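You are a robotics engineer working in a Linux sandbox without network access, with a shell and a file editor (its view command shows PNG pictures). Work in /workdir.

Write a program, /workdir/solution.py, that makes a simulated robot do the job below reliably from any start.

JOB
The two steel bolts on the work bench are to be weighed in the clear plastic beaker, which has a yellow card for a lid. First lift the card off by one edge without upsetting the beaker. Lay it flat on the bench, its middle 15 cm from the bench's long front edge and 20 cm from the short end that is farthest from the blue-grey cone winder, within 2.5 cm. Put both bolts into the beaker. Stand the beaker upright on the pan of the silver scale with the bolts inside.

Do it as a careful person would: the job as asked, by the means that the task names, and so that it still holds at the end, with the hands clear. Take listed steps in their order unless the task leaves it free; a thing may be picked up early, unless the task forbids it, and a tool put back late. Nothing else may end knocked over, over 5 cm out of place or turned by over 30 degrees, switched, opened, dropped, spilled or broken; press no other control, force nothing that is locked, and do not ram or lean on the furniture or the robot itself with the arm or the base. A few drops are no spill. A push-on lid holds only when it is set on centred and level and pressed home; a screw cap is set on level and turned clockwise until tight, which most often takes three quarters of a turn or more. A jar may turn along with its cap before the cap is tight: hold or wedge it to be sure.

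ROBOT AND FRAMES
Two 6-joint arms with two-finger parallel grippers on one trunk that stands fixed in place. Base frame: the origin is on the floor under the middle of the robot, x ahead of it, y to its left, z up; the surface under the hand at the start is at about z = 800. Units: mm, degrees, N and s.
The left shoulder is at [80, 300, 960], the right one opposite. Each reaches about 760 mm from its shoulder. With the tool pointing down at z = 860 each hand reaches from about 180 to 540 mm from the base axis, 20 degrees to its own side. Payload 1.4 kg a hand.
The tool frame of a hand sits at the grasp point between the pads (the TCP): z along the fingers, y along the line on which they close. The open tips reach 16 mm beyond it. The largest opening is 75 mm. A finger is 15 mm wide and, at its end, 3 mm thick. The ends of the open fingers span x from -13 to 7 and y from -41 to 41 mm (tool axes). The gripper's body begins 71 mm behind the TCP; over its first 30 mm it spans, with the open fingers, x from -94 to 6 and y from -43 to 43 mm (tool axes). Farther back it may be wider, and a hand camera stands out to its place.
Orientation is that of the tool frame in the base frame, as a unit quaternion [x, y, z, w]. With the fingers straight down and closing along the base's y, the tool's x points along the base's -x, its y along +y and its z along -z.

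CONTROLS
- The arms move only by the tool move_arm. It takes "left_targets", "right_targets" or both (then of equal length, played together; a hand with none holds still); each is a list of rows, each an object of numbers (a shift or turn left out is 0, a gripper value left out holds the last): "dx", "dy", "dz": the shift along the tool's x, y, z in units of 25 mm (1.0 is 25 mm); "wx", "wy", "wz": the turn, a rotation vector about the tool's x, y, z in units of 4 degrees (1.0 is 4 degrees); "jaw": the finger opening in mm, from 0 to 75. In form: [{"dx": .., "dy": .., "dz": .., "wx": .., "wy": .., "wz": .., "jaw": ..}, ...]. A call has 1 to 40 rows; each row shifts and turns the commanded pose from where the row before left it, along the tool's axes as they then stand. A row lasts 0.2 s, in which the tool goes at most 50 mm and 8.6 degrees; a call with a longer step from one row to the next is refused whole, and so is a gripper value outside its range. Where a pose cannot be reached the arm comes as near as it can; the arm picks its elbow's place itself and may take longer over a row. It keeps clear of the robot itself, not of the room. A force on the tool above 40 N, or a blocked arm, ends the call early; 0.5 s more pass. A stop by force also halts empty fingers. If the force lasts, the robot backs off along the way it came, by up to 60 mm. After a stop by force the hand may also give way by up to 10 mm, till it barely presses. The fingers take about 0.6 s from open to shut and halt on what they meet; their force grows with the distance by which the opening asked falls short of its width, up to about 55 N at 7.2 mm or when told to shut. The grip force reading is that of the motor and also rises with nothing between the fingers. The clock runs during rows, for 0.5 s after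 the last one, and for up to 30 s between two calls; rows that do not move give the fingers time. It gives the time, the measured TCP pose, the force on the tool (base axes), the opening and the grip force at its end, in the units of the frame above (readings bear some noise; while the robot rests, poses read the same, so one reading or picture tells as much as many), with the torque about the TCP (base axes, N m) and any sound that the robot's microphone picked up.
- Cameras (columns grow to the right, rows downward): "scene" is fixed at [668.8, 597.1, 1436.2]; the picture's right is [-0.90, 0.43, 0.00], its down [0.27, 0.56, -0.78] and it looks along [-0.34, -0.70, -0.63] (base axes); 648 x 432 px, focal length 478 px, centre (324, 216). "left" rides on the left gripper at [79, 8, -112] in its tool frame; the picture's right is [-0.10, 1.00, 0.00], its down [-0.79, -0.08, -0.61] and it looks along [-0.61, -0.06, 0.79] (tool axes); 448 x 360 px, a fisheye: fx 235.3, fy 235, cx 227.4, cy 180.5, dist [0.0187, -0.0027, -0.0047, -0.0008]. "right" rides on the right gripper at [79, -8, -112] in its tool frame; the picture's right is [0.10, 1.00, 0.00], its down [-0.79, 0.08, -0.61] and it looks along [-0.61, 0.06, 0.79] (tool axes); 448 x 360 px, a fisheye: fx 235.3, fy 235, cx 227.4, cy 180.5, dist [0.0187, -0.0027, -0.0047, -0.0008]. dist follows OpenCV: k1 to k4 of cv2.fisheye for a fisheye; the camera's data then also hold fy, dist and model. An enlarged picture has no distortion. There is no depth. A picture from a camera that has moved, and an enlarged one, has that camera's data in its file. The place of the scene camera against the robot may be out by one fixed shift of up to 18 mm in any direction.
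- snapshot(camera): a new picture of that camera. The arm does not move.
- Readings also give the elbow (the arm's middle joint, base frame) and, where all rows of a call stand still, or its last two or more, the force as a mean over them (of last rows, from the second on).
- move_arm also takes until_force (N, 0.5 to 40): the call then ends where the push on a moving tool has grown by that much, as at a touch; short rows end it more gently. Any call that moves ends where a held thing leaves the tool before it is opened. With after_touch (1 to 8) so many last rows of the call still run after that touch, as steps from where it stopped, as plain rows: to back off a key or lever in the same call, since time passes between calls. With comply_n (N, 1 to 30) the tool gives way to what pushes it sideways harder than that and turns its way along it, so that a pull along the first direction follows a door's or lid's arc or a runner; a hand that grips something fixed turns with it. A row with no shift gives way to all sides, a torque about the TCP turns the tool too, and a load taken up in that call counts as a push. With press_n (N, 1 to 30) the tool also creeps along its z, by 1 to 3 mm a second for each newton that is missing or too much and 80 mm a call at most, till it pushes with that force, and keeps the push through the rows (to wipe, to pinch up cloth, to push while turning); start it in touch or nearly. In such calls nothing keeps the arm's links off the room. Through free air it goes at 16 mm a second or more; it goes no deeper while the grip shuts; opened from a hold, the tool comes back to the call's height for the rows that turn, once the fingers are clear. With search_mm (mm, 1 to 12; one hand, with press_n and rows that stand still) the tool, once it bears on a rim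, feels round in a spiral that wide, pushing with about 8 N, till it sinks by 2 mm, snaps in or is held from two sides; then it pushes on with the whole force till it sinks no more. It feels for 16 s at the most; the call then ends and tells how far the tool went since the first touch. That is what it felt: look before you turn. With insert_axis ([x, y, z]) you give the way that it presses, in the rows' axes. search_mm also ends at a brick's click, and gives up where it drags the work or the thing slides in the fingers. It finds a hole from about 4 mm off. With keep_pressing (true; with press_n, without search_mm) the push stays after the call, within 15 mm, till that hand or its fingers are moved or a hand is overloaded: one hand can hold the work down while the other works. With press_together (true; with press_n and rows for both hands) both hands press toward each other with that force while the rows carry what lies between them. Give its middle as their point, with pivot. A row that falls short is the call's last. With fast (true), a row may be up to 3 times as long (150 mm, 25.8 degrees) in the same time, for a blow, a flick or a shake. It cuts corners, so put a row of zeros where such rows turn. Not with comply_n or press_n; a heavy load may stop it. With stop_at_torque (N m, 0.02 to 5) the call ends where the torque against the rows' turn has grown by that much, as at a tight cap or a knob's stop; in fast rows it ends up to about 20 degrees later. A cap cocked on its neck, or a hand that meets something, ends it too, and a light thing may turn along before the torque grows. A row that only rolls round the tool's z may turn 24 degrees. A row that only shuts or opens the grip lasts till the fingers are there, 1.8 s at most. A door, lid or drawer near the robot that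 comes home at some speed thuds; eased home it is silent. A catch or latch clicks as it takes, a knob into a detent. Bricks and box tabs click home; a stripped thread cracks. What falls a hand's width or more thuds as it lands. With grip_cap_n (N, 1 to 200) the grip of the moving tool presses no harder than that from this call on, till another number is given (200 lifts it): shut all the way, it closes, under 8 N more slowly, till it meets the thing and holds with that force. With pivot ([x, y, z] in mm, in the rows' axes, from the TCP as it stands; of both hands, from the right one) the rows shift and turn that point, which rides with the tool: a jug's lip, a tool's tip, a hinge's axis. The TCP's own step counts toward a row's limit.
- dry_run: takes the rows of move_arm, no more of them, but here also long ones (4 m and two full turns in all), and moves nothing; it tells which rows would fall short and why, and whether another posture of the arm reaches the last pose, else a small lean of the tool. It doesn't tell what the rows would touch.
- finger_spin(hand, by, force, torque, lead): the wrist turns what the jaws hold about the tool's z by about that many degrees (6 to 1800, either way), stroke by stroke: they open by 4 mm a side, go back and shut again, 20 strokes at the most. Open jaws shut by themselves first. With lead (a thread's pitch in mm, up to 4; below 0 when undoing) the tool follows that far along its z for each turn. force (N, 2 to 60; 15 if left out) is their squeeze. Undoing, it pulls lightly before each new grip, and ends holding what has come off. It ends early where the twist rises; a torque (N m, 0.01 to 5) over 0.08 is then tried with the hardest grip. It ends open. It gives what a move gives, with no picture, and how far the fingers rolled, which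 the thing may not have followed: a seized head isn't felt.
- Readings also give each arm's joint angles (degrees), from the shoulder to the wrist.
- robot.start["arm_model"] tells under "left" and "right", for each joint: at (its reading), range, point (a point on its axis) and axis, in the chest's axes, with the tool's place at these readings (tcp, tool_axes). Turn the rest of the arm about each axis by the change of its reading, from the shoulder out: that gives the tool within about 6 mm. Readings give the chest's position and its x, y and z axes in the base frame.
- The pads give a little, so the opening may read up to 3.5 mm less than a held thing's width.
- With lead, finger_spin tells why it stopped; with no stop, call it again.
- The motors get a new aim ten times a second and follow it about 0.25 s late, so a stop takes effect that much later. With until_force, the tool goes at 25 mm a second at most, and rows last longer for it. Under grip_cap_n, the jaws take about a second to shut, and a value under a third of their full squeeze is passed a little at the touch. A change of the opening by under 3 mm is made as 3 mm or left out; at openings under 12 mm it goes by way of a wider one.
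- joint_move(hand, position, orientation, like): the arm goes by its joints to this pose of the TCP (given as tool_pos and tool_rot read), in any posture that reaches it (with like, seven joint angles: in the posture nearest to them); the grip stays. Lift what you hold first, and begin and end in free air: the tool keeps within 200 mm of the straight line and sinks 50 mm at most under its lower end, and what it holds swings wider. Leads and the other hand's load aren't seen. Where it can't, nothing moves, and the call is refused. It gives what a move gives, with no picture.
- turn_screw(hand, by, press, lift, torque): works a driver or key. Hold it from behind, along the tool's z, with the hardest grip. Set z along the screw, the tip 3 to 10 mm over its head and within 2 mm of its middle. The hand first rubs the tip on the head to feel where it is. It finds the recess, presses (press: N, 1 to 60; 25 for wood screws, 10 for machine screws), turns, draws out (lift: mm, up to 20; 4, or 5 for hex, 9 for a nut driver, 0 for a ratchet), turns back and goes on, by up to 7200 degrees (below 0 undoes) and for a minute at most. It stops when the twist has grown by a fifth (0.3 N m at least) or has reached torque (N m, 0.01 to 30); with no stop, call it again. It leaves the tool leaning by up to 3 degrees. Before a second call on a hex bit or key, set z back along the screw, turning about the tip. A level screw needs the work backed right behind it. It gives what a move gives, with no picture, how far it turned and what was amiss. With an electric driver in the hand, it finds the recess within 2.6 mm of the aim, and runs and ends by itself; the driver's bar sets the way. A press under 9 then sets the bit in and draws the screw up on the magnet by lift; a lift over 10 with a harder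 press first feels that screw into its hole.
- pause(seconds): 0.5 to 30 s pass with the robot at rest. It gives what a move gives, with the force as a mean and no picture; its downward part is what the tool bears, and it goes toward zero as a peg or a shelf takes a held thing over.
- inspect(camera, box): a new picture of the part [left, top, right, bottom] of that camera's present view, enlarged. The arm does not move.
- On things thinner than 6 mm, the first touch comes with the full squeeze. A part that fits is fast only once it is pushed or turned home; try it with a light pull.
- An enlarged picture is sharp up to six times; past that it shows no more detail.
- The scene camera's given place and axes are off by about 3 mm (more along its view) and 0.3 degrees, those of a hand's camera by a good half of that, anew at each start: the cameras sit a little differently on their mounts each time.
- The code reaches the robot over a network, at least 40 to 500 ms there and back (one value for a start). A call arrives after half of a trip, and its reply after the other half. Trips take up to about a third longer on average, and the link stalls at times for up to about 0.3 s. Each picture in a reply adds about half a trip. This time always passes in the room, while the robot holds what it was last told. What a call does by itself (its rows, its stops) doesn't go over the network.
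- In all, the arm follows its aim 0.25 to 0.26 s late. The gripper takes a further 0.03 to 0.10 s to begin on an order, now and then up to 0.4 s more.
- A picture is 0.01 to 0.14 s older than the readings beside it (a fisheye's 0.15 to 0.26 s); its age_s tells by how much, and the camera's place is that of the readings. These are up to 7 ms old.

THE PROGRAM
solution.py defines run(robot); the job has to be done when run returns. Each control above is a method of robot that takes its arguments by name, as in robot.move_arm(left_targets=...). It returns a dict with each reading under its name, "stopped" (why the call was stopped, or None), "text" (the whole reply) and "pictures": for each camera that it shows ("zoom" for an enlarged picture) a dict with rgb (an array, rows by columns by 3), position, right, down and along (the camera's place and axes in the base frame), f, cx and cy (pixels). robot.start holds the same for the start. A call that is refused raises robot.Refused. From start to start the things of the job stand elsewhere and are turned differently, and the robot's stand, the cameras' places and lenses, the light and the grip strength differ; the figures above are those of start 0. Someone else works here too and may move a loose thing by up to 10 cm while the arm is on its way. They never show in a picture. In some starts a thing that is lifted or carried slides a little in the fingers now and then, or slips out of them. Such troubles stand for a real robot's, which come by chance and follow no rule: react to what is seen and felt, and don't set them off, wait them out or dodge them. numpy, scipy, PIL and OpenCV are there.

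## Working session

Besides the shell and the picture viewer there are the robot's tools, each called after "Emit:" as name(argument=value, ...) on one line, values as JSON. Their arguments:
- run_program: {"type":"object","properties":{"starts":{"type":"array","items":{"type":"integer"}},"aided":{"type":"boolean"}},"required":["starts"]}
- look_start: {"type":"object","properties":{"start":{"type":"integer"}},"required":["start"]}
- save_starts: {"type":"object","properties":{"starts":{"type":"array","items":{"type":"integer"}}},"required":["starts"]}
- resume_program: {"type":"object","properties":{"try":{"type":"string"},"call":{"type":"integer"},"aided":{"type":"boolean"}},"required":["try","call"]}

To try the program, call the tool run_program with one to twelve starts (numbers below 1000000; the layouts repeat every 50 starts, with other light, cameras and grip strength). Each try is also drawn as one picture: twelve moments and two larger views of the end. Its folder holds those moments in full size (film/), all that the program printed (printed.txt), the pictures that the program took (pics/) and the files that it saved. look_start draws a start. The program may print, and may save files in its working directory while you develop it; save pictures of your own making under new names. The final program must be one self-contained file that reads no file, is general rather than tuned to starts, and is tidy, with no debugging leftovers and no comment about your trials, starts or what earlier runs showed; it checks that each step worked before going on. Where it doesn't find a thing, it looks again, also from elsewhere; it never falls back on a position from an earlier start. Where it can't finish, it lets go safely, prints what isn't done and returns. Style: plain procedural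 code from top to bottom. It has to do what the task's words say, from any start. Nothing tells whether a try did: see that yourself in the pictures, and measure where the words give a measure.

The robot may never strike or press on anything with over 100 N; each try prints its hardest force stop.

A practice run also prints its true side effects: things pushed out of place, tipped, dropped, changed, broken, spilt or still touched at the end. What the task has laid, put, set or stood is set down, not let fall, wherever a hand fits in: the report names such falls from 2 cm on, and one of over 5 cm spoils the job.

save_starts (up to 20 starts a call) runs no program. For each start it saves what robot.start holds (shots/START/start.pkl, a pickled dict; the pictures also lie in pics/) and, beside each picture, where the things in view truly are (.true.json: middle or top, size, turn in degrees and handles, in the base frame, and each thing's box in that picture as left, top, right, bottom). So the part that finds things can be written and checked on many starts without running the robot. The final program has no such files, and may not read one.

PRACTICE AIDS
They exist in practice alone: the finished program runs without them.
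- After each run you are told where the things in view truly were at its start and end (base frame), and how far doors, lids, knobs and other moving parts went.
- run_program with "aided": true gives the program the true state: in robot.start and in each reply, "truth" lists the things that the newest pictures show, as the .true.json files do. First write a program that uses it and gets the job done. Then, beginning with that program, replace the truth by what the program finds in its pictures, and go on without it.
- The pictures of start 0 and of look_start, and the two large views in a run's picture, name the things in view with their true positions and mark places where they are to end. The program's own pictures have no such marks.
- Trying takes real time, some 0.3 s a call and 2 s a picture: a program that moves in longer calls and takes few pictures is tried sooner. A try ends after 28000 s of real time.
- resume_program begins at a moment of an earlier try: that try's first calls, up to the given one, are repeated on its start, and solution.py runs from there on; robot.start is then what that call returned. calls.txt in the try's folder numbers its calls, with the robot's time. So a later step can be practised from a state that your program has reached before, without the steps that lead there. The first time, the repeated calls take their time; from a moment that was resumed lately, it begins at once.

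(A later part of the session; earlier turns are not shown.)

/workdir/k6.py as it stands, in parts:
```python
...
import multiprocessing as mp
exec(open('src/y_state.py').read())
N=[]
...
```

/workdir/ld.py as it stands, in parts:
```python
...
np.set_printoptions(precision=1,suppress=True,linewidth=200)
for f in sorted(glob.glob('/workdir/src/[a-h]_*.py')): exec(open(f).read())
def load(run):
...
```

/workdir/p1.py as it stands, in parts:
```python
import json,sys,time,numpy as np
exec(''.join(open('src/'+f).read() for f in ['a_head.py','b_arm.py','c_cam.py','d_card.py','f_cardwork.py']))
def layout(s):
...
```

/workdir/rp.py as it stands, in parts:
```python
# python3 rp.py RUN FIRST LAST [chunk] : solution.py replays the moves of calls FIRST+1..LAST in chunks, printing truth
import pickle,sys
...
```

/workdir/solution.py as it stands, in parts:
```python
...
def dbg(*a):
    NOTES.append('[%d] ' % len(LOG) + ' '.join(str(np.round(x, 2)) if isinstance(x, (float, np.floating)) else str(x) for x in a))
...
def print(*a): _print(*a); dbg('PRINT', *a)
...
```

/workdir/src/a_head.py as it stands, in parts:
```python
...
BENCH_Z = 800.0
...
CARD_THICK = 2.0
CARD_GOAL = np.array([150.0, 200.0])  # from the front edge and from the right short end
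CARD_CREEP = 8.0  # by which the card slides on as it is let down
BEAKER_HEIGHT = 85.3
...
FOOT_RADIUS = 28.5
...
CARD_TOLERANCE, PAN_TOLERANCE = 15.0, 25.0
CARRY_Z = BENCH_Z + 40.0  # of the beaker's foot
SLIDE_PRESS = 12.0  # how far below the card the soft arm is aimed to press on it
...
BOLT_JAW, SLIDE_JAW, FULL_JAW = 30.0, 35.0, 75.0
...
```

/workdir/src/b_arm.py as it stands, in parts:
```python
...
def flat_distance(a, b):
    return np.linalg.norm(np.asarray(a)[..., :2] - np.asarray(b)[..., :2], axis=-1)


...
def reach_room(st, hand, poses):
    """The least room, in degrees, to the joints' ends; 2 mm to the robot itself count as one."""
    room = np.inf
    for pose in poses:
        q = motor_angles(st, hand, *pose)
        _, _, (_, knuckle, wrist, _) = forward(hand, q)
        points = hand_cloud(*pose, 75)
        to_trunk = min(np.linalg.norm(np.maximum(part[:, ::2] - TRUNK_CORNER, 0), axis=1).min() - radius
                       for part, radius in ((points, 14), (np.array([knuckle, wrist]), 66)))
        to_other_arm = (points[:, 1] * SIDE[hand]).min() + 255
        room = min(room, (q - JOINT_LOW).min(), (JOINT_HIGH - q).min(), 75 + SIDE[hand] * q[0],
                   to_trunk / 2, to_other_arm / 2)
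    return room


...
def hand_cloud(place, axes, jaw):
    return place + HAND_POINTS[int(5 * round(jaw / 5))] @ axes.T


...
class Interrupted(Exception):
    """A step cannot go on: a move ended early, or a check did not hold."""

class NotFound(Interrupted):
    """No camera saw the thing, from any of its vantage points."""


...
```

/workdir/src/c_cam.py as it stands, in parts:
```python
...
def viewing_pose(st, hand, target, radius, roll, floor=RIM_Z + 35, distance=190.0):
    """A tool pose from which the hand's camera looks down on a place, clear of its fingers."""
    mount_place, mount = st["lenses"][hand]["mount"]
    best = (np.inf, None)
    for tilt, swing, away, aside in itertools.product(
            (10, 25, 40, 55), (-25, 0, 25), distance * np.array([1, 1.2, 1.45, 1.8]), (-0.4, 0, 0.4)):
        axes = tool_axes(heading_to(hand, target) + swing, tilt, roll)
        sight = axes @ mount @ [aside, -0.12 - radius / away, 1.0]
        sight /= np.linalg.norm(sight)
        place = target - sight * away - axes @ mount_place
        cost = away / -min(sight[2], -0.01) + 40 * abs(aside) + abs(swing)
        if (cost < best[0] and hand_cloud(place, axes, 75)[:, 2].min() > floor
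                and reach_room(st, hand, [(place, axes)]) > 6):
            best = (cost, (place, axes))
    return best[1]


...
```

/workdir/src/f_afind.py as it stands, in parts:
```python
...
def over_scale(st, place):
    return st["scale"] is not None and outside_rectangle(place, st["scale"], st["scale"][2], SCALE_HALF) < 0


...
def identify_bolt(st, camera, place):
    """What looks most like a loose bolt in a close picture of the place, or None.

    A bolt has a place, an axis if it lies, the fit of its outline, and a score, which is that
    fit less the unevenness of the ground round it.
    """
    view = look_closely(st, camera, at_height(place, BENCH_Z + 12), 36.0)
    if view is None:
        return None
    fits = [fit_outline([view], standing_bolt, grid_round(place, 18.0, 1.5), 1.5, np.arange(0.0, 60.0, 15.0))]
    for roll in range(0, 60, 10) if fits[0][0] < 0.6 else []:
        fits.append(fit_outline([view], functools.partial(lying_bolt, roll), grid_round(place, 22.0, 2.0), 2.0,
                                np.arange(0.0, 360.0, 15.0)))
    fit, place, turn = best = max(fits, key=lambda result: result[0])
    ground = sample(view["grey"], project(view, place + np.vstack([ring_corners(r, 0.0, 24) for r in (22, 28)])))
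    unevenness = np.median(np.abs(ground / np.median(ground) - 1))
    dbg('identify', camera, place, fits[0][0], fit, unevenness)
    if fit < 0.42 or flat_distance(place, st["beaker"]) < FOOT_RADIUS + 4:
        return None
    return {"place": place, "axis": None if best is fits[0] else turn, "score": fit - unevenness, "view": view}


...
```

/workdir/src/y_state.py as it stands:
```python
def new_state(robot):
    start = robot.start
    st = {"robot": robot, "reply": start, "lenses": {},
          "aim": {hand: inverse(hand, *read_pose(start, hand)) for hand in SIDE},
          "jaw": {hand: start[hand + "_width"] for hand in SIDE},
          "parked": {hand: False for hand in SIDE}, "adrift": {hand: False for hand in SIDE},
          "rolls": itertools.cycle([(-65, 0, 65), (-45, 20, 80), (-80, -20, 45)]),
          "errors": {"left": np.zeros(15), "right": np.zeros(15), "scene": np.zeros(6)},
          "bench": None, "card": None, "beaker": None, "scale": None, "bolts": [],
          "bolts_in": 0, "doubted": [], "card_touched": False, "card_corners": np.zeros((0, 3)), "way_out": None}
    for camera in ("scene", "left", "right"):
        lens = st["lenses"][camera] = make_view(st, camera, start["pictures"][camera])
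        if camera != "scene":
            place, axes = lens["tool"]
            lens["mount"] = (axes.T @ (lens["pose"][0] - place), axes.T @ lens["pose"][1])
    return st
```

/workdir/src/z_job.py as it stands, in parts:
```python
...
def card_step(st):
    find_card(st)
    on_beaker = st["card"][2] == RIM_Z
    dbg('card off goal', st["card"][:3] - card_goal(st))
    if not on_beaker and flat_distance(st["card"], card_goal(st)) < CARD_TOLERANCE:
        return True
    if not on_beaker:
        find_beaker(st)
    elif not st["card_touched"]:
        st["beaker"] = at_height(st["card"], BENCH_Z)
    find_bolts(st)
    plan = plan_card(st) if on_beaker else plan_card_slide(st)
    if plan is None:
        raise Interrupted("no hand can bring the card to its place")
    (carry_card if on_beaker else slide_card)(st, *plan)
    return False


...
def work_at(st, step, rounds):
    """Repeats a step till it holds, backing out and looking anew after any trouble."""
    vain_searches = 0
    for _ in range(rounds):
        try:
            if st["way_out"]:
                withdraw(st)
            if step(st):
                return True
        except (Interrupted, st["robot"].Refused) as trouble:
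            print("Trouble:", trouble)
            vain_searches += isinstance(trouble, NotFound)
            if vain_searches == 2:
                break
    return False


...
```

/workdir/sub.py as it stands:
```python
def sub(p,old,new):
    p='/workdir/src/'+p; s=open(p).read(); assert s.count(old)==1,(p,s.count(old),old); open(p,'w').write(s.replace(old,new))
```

View /workdir/runs/023_start7/film.png

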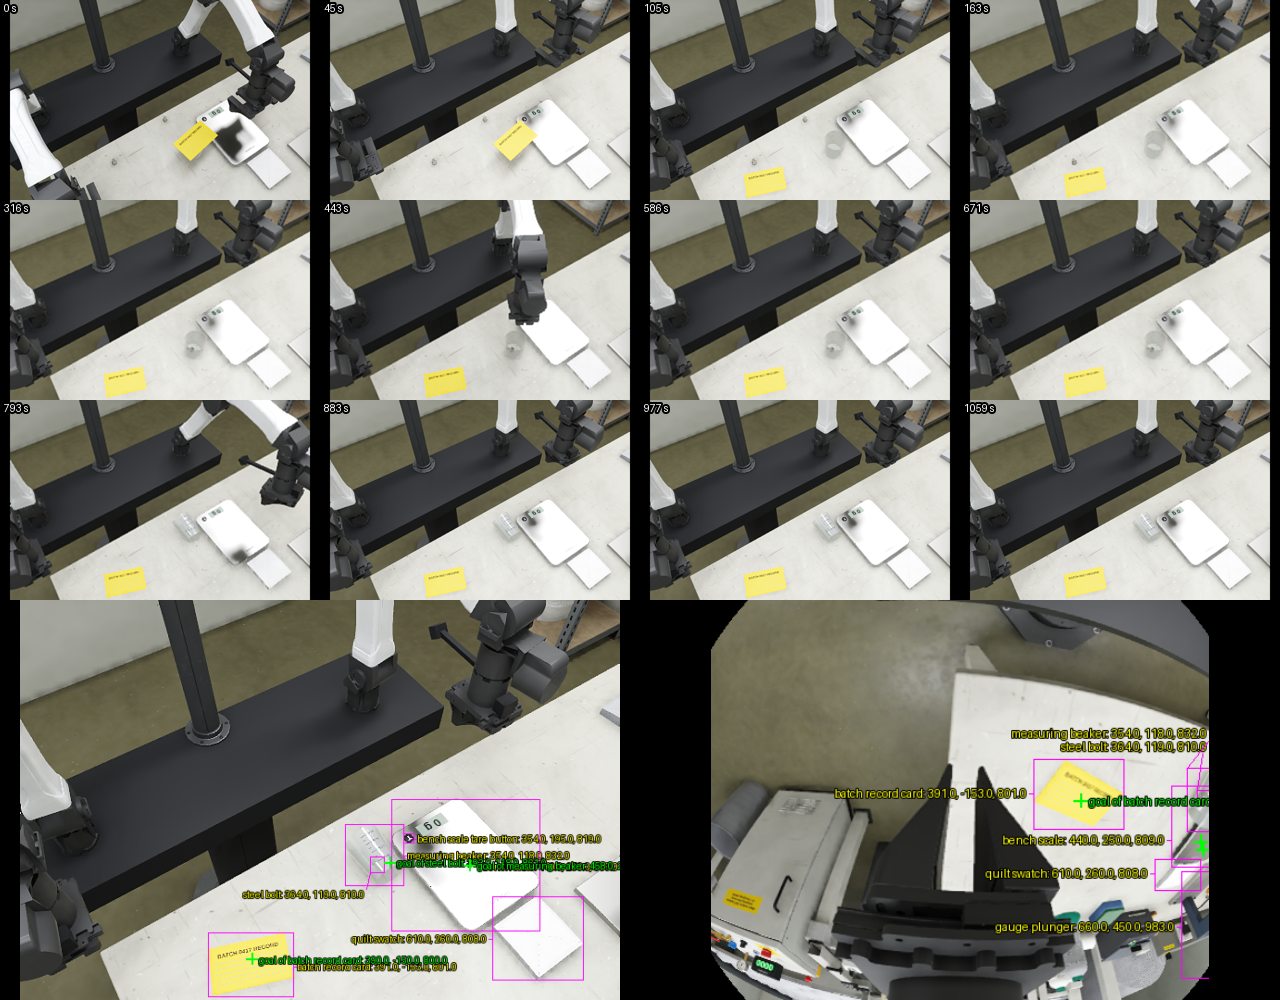

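```bash
cd /workdir && sed -i 's/NotFound/DeadEnd/g' src/[a-z]_*.py && python3 - <<'E'
import sys; sys.path.insert(0,'/workdir')
from sub import sub
sub('b_arm.py','"""No camera saw the thing, from any of its vantage points."""','"""A thing was not seen from any vantage point, or no hand has a way to move it."""')
s=open('/workdir/src/z_job.py').read().replace('raise Interrupted("no hand can','raise DeadEnd("no hand can').replace('vain_searches','dead_ends'); open('/workdir/src/z_job.py','w').write(s)
sub('f_afind.py','''    if fit < 0.42 or flat_distance(place, st["beaker"]) < FOOT_RADIUS + 4:
        return None
    return {"place": place, "axis": None if best is fits[0] else turn, "score": fit - unevenness, "view": view}
''','''    if fit < 0.42 or over_scale(st, place) or flat_distance(place, st["beaker"]) < FOOT_RADIUS + 4:
        return None
    axis = None if best is fits[0] else turn
    return {"place": place, "axis": axis, "score": fit - unevenness, "view": view}
''')
sub('a_head.py','CARRY_Z = BENCH_Z + 40.0','CARRY_Z = BENCH_Z + 45.0')
sub('a_head.py','''CARD_GOAL = np.array([150.0, 200.0])  # from the front edge and from the right short end
''','''# From the front edge and from the right short end: the cone winder stands toward the left one.
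CARD_GOAL = np.array([150.0, 200.0])
''')
sub('b_arm.py','hand_cloud(*pose, 75)','hand_cloud(*pose, FULL_JAW)')
sub('c_cam.py','hand_cloud(place, axes, 75)','hand_cloud(place, axes, FULL_JAW)')
E
git --version >/dev/null 2>&1; mv src/e_shapes.py src/c_shapes.py
cat > final.py <<'E'
import glob,re,ast,collections
s=''.join(open(f).read().strip('\n')+'\n\n\n' for f in sorted(glob.glob('src/[a-h]_*.py'))+['src/y_state.py','src/z_job.py']).rstrip('\n')+'\n'
s=''.join(l for l in s.splitlines(True) if not l.lstrip().startswith('dbg('))
s=re.sub(r'\n{4,}','\n\n\n',s)
open('solution.py','w').write(s)
t=ast.parse(s); assert 'dbg' not in s
loads=collections.Counter(n.id for n in ast.walk(t) if isinstance(n,ast.Name) and isinstance(n.ctx,ast.Load))
for n in t.body:
    names=[n.name] if isinstance(n,(ast.FunctionDef,ast.ClassDef)) else [x.id for x in ast.walk(n) if isinstance(x,ast.Name) and isinstance(x.ctx,ast.Store)] if isinstance(n,ast.Assign) else [a.asname or a.name for a in n.names] if isinstance(n,(ast.Import,ast.ImportFrom)) else []
    for x in names:
        if not loads[x] and x!='run': print('unused',x)
    if isinstance(n,ast.FunctionDef):
        L={x.id for x in ast.walk(n) if isinstance(x,ast.Name) and isinstance(x.ctx,ast.Load)}
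        for x in {x.id for x in ast.walk(n) if isinstance(x,ast.Name) and isinstance(x.ctx,ast.Store)}|{a.arg for a in n.args.args}:
            if x not in L and x!='_': print('unused local',n.name,x)
for i,l in enumerate(s.splitlines()):
    if len(l)>110: print('long',i+1,len(l),l.strip())
print(len(s.splitlines()),'lines')
E
python3 final.py; ls src
```

```text
long 532 113 return (places[..., 0] > 180) & (np.minimum(*(flat_distance(places, shoulder(hand)) for hand in SIDE)) < 760)
long 889 111 return places + (view["pose"][0] - places) * (z - places[:, 2:]) / (view["pose"][0][2] - places[:, 2:])
long 957 111 _, place = search_beaker(st, look(st, camera), st["beaker"], 330.0 if camera == "scene" else 150.0)
long 977 111 fits.append(fit_outline([view], functools.partial(lying_bolt, roll), grid_round(place, 22.0, 2.0), 2.0,
long 980 113 ground = sample(view["grey"], project(view, place + np.vstack([ring_corners(r, 0.0, 24) for r in (22, 28)])))
long 1055 117 return flat_distance(card, st["card"]) < tolerance and abs((card[3] - st["card"][3] + 90) % 180 - 90) < 6
long 1179 113 routes.append((flat_distance(card, via) + flat_distance(via, goal) + 12 * max(0, 10 - spare), route))
long 1181 113 for hand, tilt, swing in itertools.product(nearest_hands(goal), (10, 25, 40, 52), (0, -35, 35, -70, 70)):
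long 1213 118 options.append((max(0, 15 - room) + max(0, 22 - gap) + abs(swing) / 15 + abs(tilt - best_tilt) / 6, pose))
long 1301 113 "bolts_in": 0, "doubted": [], "card_touched": False, "card_corners": np.zeros((0, 3)), "way_out": None}
long 1550 115 plans = [(plan[0], hand) for hand in SIDE for plan in [plan_beaker_carry(st, hand, st["beaker"], pan)] if plan]
1595 lines
a_head.py
b_arm.py
c_cam.py
c_shapes.py
d_card.py
dev.py
f_afind.py
f_cardwork.py
g_plan.py
inj.py
t1.py
t2.py
t3.py
t4.py
y_state.py
z_job.py
```

```bash
cd /workdir && ls && ls src && cat final.py && python3 final.py
```

```text
b1.py
b2.py
b3.py
c1.py
c2.py
cal.pkl
e1.py
e2.py
e3.py
e4.py
e5.py
e6.py
e7.py
f1.py
f2.py
final.py
geo.py
i1.py
i2.py
i3.py
i4.py
i5.py
i6.pkl
i6.py
k1.py
k2.py
k3.py
k4.py
k5.py
k6.py
k7.py
k8.py
kin.py
ld.py
mk.sh
mont.py
mot.py
notes_tool.py
p1.py
p2.py
p3.py
p4.py
pics
plot.py
rp.py
runs
s1.py
s2.py
s3.py
shots
sol_v1.py
sol_v2.py
solution.py
src
src_bak1
src_bak2
start0
sub.py
tab.py
v
x1.py
x2.py
a_head.py
b_arm.py
c_cam.py
c_shapes.py
d_card.py
dev.py
f_afind.py
f_cardwork.py
g_plan.py
inj.py
t1.py
t2.py
t3.py
t4.py
y_state.py
z_job.py
import glob,re,ast,collections
s=''.join(open(f).read().strip('\n')+'\n\n\n' for f in sorted(glob.glob('src/[a-h]_*.py'))+['src/y_state.py','src/z_job.py']).rstrip('\n')+'\n'
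s=''.join(l for l in s.splitlines(True) if not l.lstrip().startswith('dbg('))
s=re.sub(r'\n{4,}','\n\n\n',s)
open('solution.py','w').write(s)
t=ast.parse(s); assert 'dbg' not in s
loads=collections.Counter(n.id for n in ast.walk(t) if isinstance(n,ast.Name) and isinstance(n.ctx,ast.Load))
for n in t.body:
    names=[n.name] if isinstance(n,(ast.FunctionDef,ast.ClassDef)) else [x.id for x in ast.walk(n) if isinstance(x,ast.Name) and isinstance(x.ctx,ast.Store)] if isinstance(n,ast.Assign) else [a.asname or a.name for a in n.names] if isinstance(n,(ast.Import,ast.ImportFrom)) else []
    for x in names:
        if not loads[x] and x!='run': print('unused',x)
    if isinstance(n,ast.FunctionDef):
        L={x.id for x in ast.walk(n) if isinstance(x,ast.Name) and isinstance(x.ctx,ast.Load)}
        for x in {x.id for x in ast.walk(n) if isinstance(x,ast.Name) and isinstance(x.ctx,ast.Store)}|{a.arg for a in n.args.args}:
            if x not in L and x!='_': print('unused local',n.name,x)
for i,l in enumerate(s.splitlines()):
    if len(l)>110: print('long',i+1,len(l),l.strip())
print(len(s.splitlines()),'lines')
long 532 113 return (places[..., 0] > 180) & (np.minimum(*(flat_distance(places, shoulder(hand)) for hand in SIDE)) < 760)
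long 889 111 return places + (view["pose"][0] - places) * (z - places[:, 2:]) / (view["pose"][0][2] - places[:, 2:])
long 957 111 _, place = search_beaker(st, look(st, camera), st["beaker"], 330.0 if camera == "scene" else 150.0)
long 977 111 fits.append(fit_outline([view], functools.partial(lying_bolt, roll), grid_round(place, 22.0, 2.0), 2.0,
long 980 113 ground = sample(view["grey"], project(view, place + np.vstack([ring_corners(r, 0.0, 24) for r in (22, 28)])))
long 1055 117 return flat_distance(card, st["card"]) < tolerance and abs((card[3] - st["card"][3] + 90) % 180 - 90) < 6
long 1179 113 routes.append((flat_distance(card, via) + flat_distance(via, goal) + 12 * max(0, 10 - spare), route))
long 1181 113 for hand, tilt, swing in itertools.product(nearest_hands(goal), (10, 25, 40, 52), (0, -35, 35, -70, 70)):
long 1213 118 options.append((max(0, 15 - room) + max(0, 22 - gap) + abs(swing) / 15 + abs(tilt - best_tilt) / 6, pose))
long 1301 113 "bolts_in": 0, "doubted": [], "card_touched": False, "card_corners": np.zeros((0, 3)), "way_out": None}
long 1550 115 plans = [(plan[0], hand) for hand in SIDE for plan in [plan_beaker_carry(st, hand, st["beaker"], pan)] if plan]
1595 lines
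```

```bash
cd /workdir && sed -n 1,420p solution.py
```

```text
"""Weigh two bolts in a beaker: card off and laid down, bolts in, beaker onto the scale.

All places are in the base frame, in mm and degrees. `st` is the one dict that holds the
robot, its last readings, the calibration and where the things were last seen.
"""
import contextlib
import functools
import itertools

import cv2
import numpy as np
from scipy import ndimage
from scipy.optimize import least_squares
from scipy.spatial.transform import Rotation

# The things of the job.
BENCH_Z = 800.0
CARD_HALF = np.array([63.5, 38.0])
CARD_THICK = 2.0
# From the front edge and from the right short end: the cone winder stands toward the left one.
CARD_GOAL = np.array([150.0, 200.0])
CARD_CREEP = 8.0  # by which the card slides on as it is let down
BEAKER_HEIGHT = 85.3
RIM_RADIUS = 34.3
FOOT_RADIUS = 28.5
RIM_Z = BENCH_Z + BEAKER_HEIGHT
BOLT_COUNT = 2
BOLT_LENGTH = 26.0
HEAD_HEIGHT = 6.4
HEAD_CORNER = 9.7
SHANK_RADIUS = 5.0
SCALE_HALF = np.array([110.0, 85.0])
SCALE_Z = BENCH_Z + 18.0
PAN_OFFSET = 18.0  # from the scale's middle, away from its display
HELD_WIDTH = {"card": (0.9, 4.0), "bolt": (4.5, 21.0), "beaker": (58.0, 73.0)}
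GRIP_FORCE = {"card": 20, "bolt": 20, "beaker": 12}
SURE_BOLT = 0.54  # the score from which no better candidate is looked for
CARD_TOLERANCE, PAN_TOLERANCE = 15.0, 25.0
CARRY_Z = BENCH_Z + 45.0  # of the beaker's foot
SLIDE_PRESS = 12.0  # how far below the card the soft arm is aimed to press on it

# The arms.
SIDE = {"left": 1.0, "right": -1.0}
UPPER_ARM, FOREARM, FOREARM_BEND, WRIST_LINK = 264.0, 252.2, 13.76, 74.0
WRIST_TO_TCP = np.array([44.0, 0.0, 166.4])
JOINT_LOW = np.array([-140.0, -88.0, 26.0, -88.0, -88.0, -118.0])
JOINT_HIGH = np.array([140.0, 118.0, 175.0, 88.0, 88.0, 118.0])
HOME_JOINTS = np.array([0.0, 26.8, 93.2, 60.0, 0.0, 0.0])
JOINT_FRICTION = np.array([0.17, 0.62, 0.38, 0.3, 0.27, 0.2])  # by which a joint trails its aim
WRIST_SAG = 0.0025  # degrees for each mm of lever that the hand's weight has on a wrist joint
SHOULDER_PLAY = 0.14
TRUNK_CORNER = np.array([140.0, 850.0])  # x and z of the front top edge of the arms' beam
UP = np.array([0.0, 0.0, 1.0])

# A finger in slices: tool z, the x of its slanted edge, its thickness.
FINGER = np.array([[16, -3, 3], [0, -18, 5.5], [-15, -32, 8], [-35, -53, 16],
                   [-45, -70, 21], [-55, -94, 27], [-72, -94, 30]], float)
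FINGER_STRAIGHT_X = 7.0
FINGER_END = np.array([2.0, 0.0, 16.0])
BOLT_JAW, SLIDE_JAW, FULL_JAW = 30.0, 35.0, 75.0
FINGERTIP = np.array([5.4, 1.7, 15.0])  # the corner that the hand's camera sees; y from the pad


# ---------------------------------------------------------------- geometry

def rot_x(angle):
    c, s = np.cos(np.radians(angle)), np.sin(np.radians(angle))
    return np.array([[1, 0, 0], [0, c, -s], [0, s, c]])


def rot_y(angle):
    c, s = np.cos(np.radians(angle)), np.sin(np.radians(angle))
    return np.array([[c, 0, s], [0, 1, 0], [-s, 0, c]])


def rot_z(angle):
    c, s = np.cos(np.radians(angle)), np.sin(np.radians(angle))
    return np.array([[c, -s, 0], [s, c, 0], [0, 0, 1]])


def rot_vector(degrees):
    return Rotation.from_rotvec(np.radians(degrees)).as_matrix()


def turn_between(first, second):
    """The rotation vector, in the first frame's axes, that turns it into the second."""
    return np.degrees(Rotation.from_matrix(first.T @ second).as_rotvec())


def at_height(point, z):
    return np.array([point[0], point[1], z], float)


def flat_distance(a, b):
    return np.linalg.norm(np.asarray(a)[..., :2] - np.asarray(b)[..., :2], axis=-1)


def outside_rectangle(points, middle, yaw, half, corner=0.0):
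    """Signed distance of points from the outline of a level rectangle with round corners."""
    local = np.abs((points[..., :2] - middle[:2]) @ rot_z(yaw)[:2, :2]) - (half - corner)
    return np.linalg.norm(np.maximum(local, 0), axis=-1) + np.minimum(local.max(-1), 0) - corner


def tool_axes(heading, tilt, roll=0.0):
    """A tool that points down, tilted out toward the heading, then rolled about its z."""
    return rot_z(heading) @ rot_y(180 - tilt) @ rot_z(roll)


def raised(pose, rise):
    return pose[0] + UP * rise, pose[1]


def shifted(pose, shift):
    return pose[0] + shift, pose[1]


def backed(pose, distance):
    """The pose drawn back from where the fingers point, rising a little on the way."""
    ahead = at_height(pose[1][:, 2], 0.0) / np.linalg.norm(pose[1][:2, 2])
    return shifted(pose, distance * (UP / 4 - ahead))


# ---------------------------------------------------------------- the arms

def shoulder(hand):
    return np.array([60.0, 300.0 * SIDE[hand], 960.0])


def heading_to(hand, point):
    dx, dy = np.asarray(point)[:2] - shoulder(hand)[:2]
    return np.degrees(np.arctan2(dy, dx))


def forward(hand, q):
    """The tool's place and axes at these joint angles, and the elbow's and wrist's places."""
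    turn = rot_z(q[0])
    elbow = shoulder(hand) + turn @ ([20, 0, 0] + rot_y(q[1])[:, 2] * UPPER_ARM)
    knuckle = elbow + turn @ rot_y(q[1] + q[2] - FOREARM_BEND)[:, 2] * FOREARM
    link = turn @ rot_y(q[1] + q[2] + q[3])
    wrist = knuckle + link[:, 2] * WRIST_LINK
    axes = link @ rot_x(q[4]) @ rot_z(q[5])
    return wrist + axes @ WRIST_TO_TCP, axes, (elbow, knuckle, wrist, link)


def inverse(hand, place, axes):
    """The joint angles for a tool pose; out of reach, the elbow comes out straight."""
    wrist = place - axes @ WRIST_TO_TCP - shoulder(hand)
    heading = np.degrees(np.arctan2(wrist[1], wrist[0]))
    local = rot_z(-heading) @ axes
    pitch = np.degrees(np.arctan2(local[0, 2], local[2, 2])) % 360
    yaw = -np.degrees(np.arcsin(np.clip(local[1, 2], -1, 1)))
    rest = (rot_y(pitch) @ rot_x(yaw)).T @ local
    out = np.hypot(wrist[0], wrist[1]) - 20 - WRIST_LINK * np.sin(np.radians(pitch))
    rise = wrist[2] - WRIST_LINK * np.cos(np.radians(pitch))
    bend = np.arccos(np.clip((out ** 2 + rise ** 2 - UPPER_ARM ** 2 - FOREARM ** 2)
                             / (2 * UPPER_ARM * FOREARM), -1, 1))
    lean = np.degrees(np.arctan2(out, rise)
                      - np.arctan2(FOREARM * np.sin(bend), UPPER_ARM + FOREARM * np.cos(bend)))
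    elbow = np.degrees(bend) + FOREARM_BEND
    return np.array([heading, lean, elbow, pitch - lean - elbow, yaw,
                     np.degrees(np.arctan2(rest[1, 0], rest[0, 0]))])


def true_pose(hand, q, errors, lag=0.0):
    """Where the tool truly is at these motor angles.

    errors: six joint offsets, then a shift; the offsets' shift at the home pose is taken out.
    """
    place, axes, (_, knuckle, wrist, link) = forward(hand, q)
    weight = place + axes @ [-40, 0, -110]
    bent = q + errors[:6]
    bent[0] += SHOULDER_PLAY * lag
    bent[3] += WRIST_SAG * np.cross(UP, weight - knuckle) @ link[:, 1]
    bent[4] += WRIST_SAG * np.cross(UP, weight - wrist) @ link[:, 0]
    place, axes, _ = forward(hand, bent)
    at_home = forward(hand, HOME_JOINTS + errors[:6])[0] - forward(hand, HOME_JOINTS)[0]
    return place - at_home + errors[6:9], axes


def motor_angles(st, hand, place, axes):
    """The motor angles that truly bring the tool to this pose."""
    errors = st["errors"][hand]
    at_home = forward(hand, HOME_JOINTS + errors[:6])[0] - forward(hand, HOME_JOINTS)[0]
    wanted = inverse(hand, place + at_home - errors[6:9], axes)
    q = wanted - errors[:6]
    got = true_pose(hand, q, errors)
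    return q + wanted - inverse(hand, got[0] + at_home - errors[6:9], got[1])


def reach_room(st, hand, poses):
    """The least room, in degrees, to the joints' ends; 2 mm to the robot itself count as one."""
    room = np.inf
    for pose in poses:
        q = motor_angles(st, hand, *pose)
        _, _, (_, knuckle, wrist, _) = forward(hand, q)
        points = hand_cloud(*pose, FULL_JAW)
        to_trunk = min(np.linalg.norm(np.maximum(part[:, ::2] - TRUNK_CORNER, 0), axis=1).min() - radius
                       for part, radius in ((points, 14), (np.array([knuckle, wrist]), 66)))
        to_other_arm = (points[:, 1] * SIDE[hand]).min() + 255
        room = min(room, (q - JOINT_LOW).min(), (JOINT_HIGH - q).min(), 75 + SIDE[hand] * q[0],
                   to_trunk / 2, to_other_arm / 2)
    return room


def read_pose(reply, hand):
    return (np.array(reply[hand + "_tool_pos"], float),
            Rotation.from_quat(reply[hand + "_tool_rot"]).as_matrix())


def read_joints(st, hand):
    """The motor angles, and to which side the first joint trails its aim (-1 to 1)."""
    a, side = st["reply"][hand + "_joint angles"], SIDE[hand]
    q = np.array([-side * a[0], a[1], a[3], a[4], side * (90 - a[5]), -side * a[6]])
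    fine = inverse(hand, *read_pose(st["reply"], hand))
    q = fine if np.abs(fine - q).max() < 1.5 else q
    return q, np.tanh((q[0] - st["aim"][hand][0]) / 0.1)


def tool_pose(st, hand):
    q, lag = read_joints(st, hand)
    return true_pose(hand, q, st["errors"][hand], lag)


def finger_points(jaw):
    """Points on the outer faces and edges of both fingers, in the tool frame."""
    points = []
    for z in np.arange(16.0, -73.0, -4.0):
        edge, thick = (np.interp(-z, -FINGER[:, 0], FINGER[:, k]) for k in (1, 2))
        for x in np.linspace(edge, FINGER_STRAIGHT_X, 2 + int(-edge / 25)):
            points += [[x, side * (jaw / 2 + thick), z] for side in (-1, 1)]
    return np.array(points)


def hand_points(jaw):
    """Points on the fingers, the rails, the motor and the camera, in the tool frame."""
    rails = itertools.product((-94, -60, -25, 7), (-47, 0, 47), (-72, -97))
    motor = itertools.product((-76, -44, -12), (-30, 0, 30), (-125, -160))
    camera = itertools.product((30, 72, 104), (-24, 24), (-106, -140))
    return np.vstack([finger_points(jaw), list(rails), list(motor), list(camera)])


HAND_POINTS = {jaw: hand_points(jaw) for jaw in range(0, 80, 5)}


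def hand_cloud(place, axes, jaw):
    return place + HAND_POINTS[int(5 * round(jaw / 5))] @ axes.T


def gap_to_things(points, things):
    """The least distance from points to things given as upright cylinders (x, y, radius, top)."""
    gap = np.inf
    for x, y, radius, top in things:
        gap = min(gap, np.maximum(flat_distance(points, (x, y)) - radius, points[:, 2] - top).min())
    return gap


def arm_gap(st, hand, pose, jaw, things):
    """How far the hand and wrist stay from the things and from the scale."""
    _, _, (elbow, knuckle, wrist, _) = forward(hand, motor_angles(st, hand, *pose))
    joints = np.array([wrist, knuckle, (knuckle + elbow) / 2])
    points = hand_cloud(*pose, jaw)
    gap = min(gap_to_things(points, things), gap_to_things(joints, things) - 48,
              joints[:, 2].min() - 48 - BENCH_Z)
    if st["scale"] is not None:
        beside = outside_rectangle(points, st["scale"], st["scale"][2], SCALE_HALF)
        gap = min(gap, np.maximum(beside, points[:, 2] - SCALE_Z - 3).min())
    return gap


# ---------------------------------------------------------------- motion

class Interrupted(Exception):
    """A step cannot go on: a move ended early, or a check did not hold."""


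class DeadEnd(Interrupted):
    """A thing was not seen from any vantage point, or no hand has a way to move it."""


def play(st, hand, joint_path, jaw=None, **options):
    """Aims the arm at each of these motor angles in turn."""
    place, axes, _ = forward(hand, st["aim"][hand])
    rows = []
    for q in joint_path:
        next_place, next_axes, _ = forward(hand, q)
        shift, turn = axes.T @ (next_place - place), turn_between(axes, next_axes)
        parts = int(max(np.linalg.norm(shift) / 48, np.linalg.norm(turn) / 8.4)) + 1
        for part in range(parts):
            values = np.r_[rot_vector(turn * part / parts).T @ shift / 25, turn / 4] / parts
            rows.append(dict(zip(("dx", "dy", "dz", "wx", "wy", "wz"), values.tolist())))
        place, axes = next_place, next_axes
    if jaw is not None:
        st["jaw"][hand] = rows[0]["jaw"] = float(jaw)
    st["parked"][hand] = False
    for first in range(0, len(rows), 40):
        reply = st["robot"].move_arm(**{hand + "_targets": rows[first:first + 40]}, **options)
        st["reply"] = reply
        if reply["stopped"] or "out of reach" in reply["text"]:
            st["aim"][hand], st["adrift"][hand] = read_joints(st, hand)[0], not reply["stopped"]
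            raise Interrupted(reply["stopped"] or "a pose was out of reach")
    st["aim"][hand] = np.array(joint_path[-1])


def straight_poses(start, end, step, turn_step=6.0):
    turn = turn_between(start[1], end[1])
    count = int(max(np.linalg.norm(end[0] - start[0]) / step, np.linalg.norm(turn) / turn_step)) + 1
    return [(start[0] + (end[0] - start[0]) * t, start[1] @ rot_vector(turn * t))
            for t in np.arange(1, count + 1) / count]


def follow(st, hand, poses):
    """Moves through true tool poses; each joint's aim leads by its friction, the way it turns."""
    q, lag = read_joints(st, hand)
    lead = np.clip(st["aim"][hand] - q, -2.2 * JOINT_FRICTION, 2.2 * JOINT_FRICTION)
    slack = np.eye(6)[0] * SHOULDER_PLAY
    q, path = q + slack * lag, []
    for pose in poses:
        wanted = motor_angles(st, hand, *pose)
        lead += (np.sign(wanted - q) * JOINT_FRICTION - lead) * (1 - np.exp(-np.abs(wanted - q) / 0.6))
        path.append(wanted + lead + slack * np.tanh(lead[0] / 0.1))
        q = wanted
    play(st, hand, path)


def settle(st, hand, pose, within, tries=7):
    """Works off what the joints' friction has left between the tool and a pose."""
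    for _ in range(tries):
        if np.linalg.norm(tool_pose(st, hand)[0] - pose[0]) < within:
            return
        follow(st, hand, [pose])


def move_line(st, hand, pose, step=15.0, within=np.inf):
    """A straight move, in rows of this step, corrected till the tool is that near."""
    follow(st, hand, straight_poses(tool_pose(st, hand), pose, step))
    settle(st, hand, pose, within)


def travel(st, hand, pose, floor=RIM_Z + 20, jaw=None, step=30.0):
    """A long move by the joints, with the hand and a held card over the floor height on the way."""
    points = HAND_POINTS[int(5 * round(max(st["jaw"][hand], jaw or 0.0) / 5))]
    points = np.vstack([points, st["card_corners"]]) if st["jaw"][hand] == 0 else points
    start, end = st["aim"][hand], motor_angles(st, hand, *pose)
    count = int(np.abs(end - start).max() / 2) + 2
    poses = [true_pose(hand, start + (end - start) * t, st["errors"][hand])
             for t in np.linspace(0, 1, count)]
    lifted = [raised(p, max(0.0, floor - p[0][2] - (points @ p[1][2]).min())) for p in poses]
    corners = [poses[0]] + lifted + [poses[-1]]
    fine = [p for a, b in zip(corners, corners[1:]) for p in straight_poses(a, b, 5.0, 1.5)]
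    path, last = [], poses[0]
    for p in fine[:-1]:
        if np.linalg.norm(p[0] - last[0]) > step - 5 or np.linalg.norm(turn_between(last[1], p[1])) > 6:
            path.append(np.clip(motor_angles(st, hand, *p), JOINT_LOW, JOINT_HIGH))
            last = p
    play(st, hand, path + [end], jaw)
    if st["adrift"][hand]:  # rows fell short before; in free air the arm is where it is aimed
        st["aim"][hand], st["adrift"][hand] = read_joints(st, hand)[0], False


def set_jaw(st, hand, jaw, force=None):
    """Opens or shuts the fingers, waits for them and returns the opening."""
    options = {} if force is None else {"grip_cap_n": force}
    play(st, hand, [st["aim"][hand]] * (8 if force else 3), jaw, **options)
    return st["reply"][hand + "_width"]


def park(st, but=None):
    """Draws the hands up and back, out of the scene camera's and the working hand's way."""
    for hand in SIDE:
        if hand != but and not st["parked"][hand]:
            travel(st, hand, (np.array([265.0, 340.0 * SIDE[hand], 975.0]), tool_axes(0, 0)),
                   RIM_Z + 25, step=45.0)
            st["parked"][hand] = True


def nearest_hands(place):
    return sorted(SIDE, key=lambda hand: flat_distance(place, shoulder(hand)))


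# ---------------------------------------------------------------- cameras

def camera_pose(st, view, errors=None):
    """The camera's true place and axes (columns: right, down, along) for a picture."""
    errors = st["errors"][view["camera"]] if errors is None else errors
    place = np.asarray(view["position"], float)
    axes = np.array([view["right"], view["down"], view["along"]], float).T
    if view["camera"] == "scene":
        return place + errors[:3], rot_vector(errors[3:]) @ axes
    read_place, read_axes, _ = forward(view["camera"], view["joints"])
    tool_place, tool = true_pose(view["camera"], view["joints"], errors, view["lag"])
    return (tool_place + tool @ (read_axes.T @ (place - read_place) + errors[9:12]),
            tool @ rot_vector(errors[12:15]) @ read_axes.T @ axes)


def make_view(st, camera, picture):
    view = dict(picture, camera=camera, zoomed=picture["f"] > 1.3 * st["lenses"].get(camera, picture)["f"])
    if camera != "scene":
        view["joints"], view["lag"] = read_joints(st, camera)
        view["jaw"], view["tool"] = st["reply"][camera + "_width"], tool_pose(st, camera)
    view["grey"] = view["rgb"].astype(np.float32).mean(-1)
    view["pose"] = camera_pose(st, view)
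    return view


def look(st, camera):
    """A whole picture, taken once the arms are at rest."""
    st["reply"] = st["robot"].pause(seconds=0.5)
    return make_view(st, camera, st["robot"].snapshot(camera=camera)["pictures"][camera])


def look_closely(st, camera, point, radius):
    """An enlarged picture of the ball round a point, or None if that is out of view."""
    st["reply"] = st["robot"].pause(seconds=0.5)
    lens = st["lenses"][camera]
    if camera == "scene":
        pose = camera_pose(st, lens)
    else:
        tool_place, tool = tool_pose(st, camera)
        pose = (tool_place + tool @ lens["mount"][0], tool @ lens["mount"][1])
    middle = project(lens, point, pose)
```

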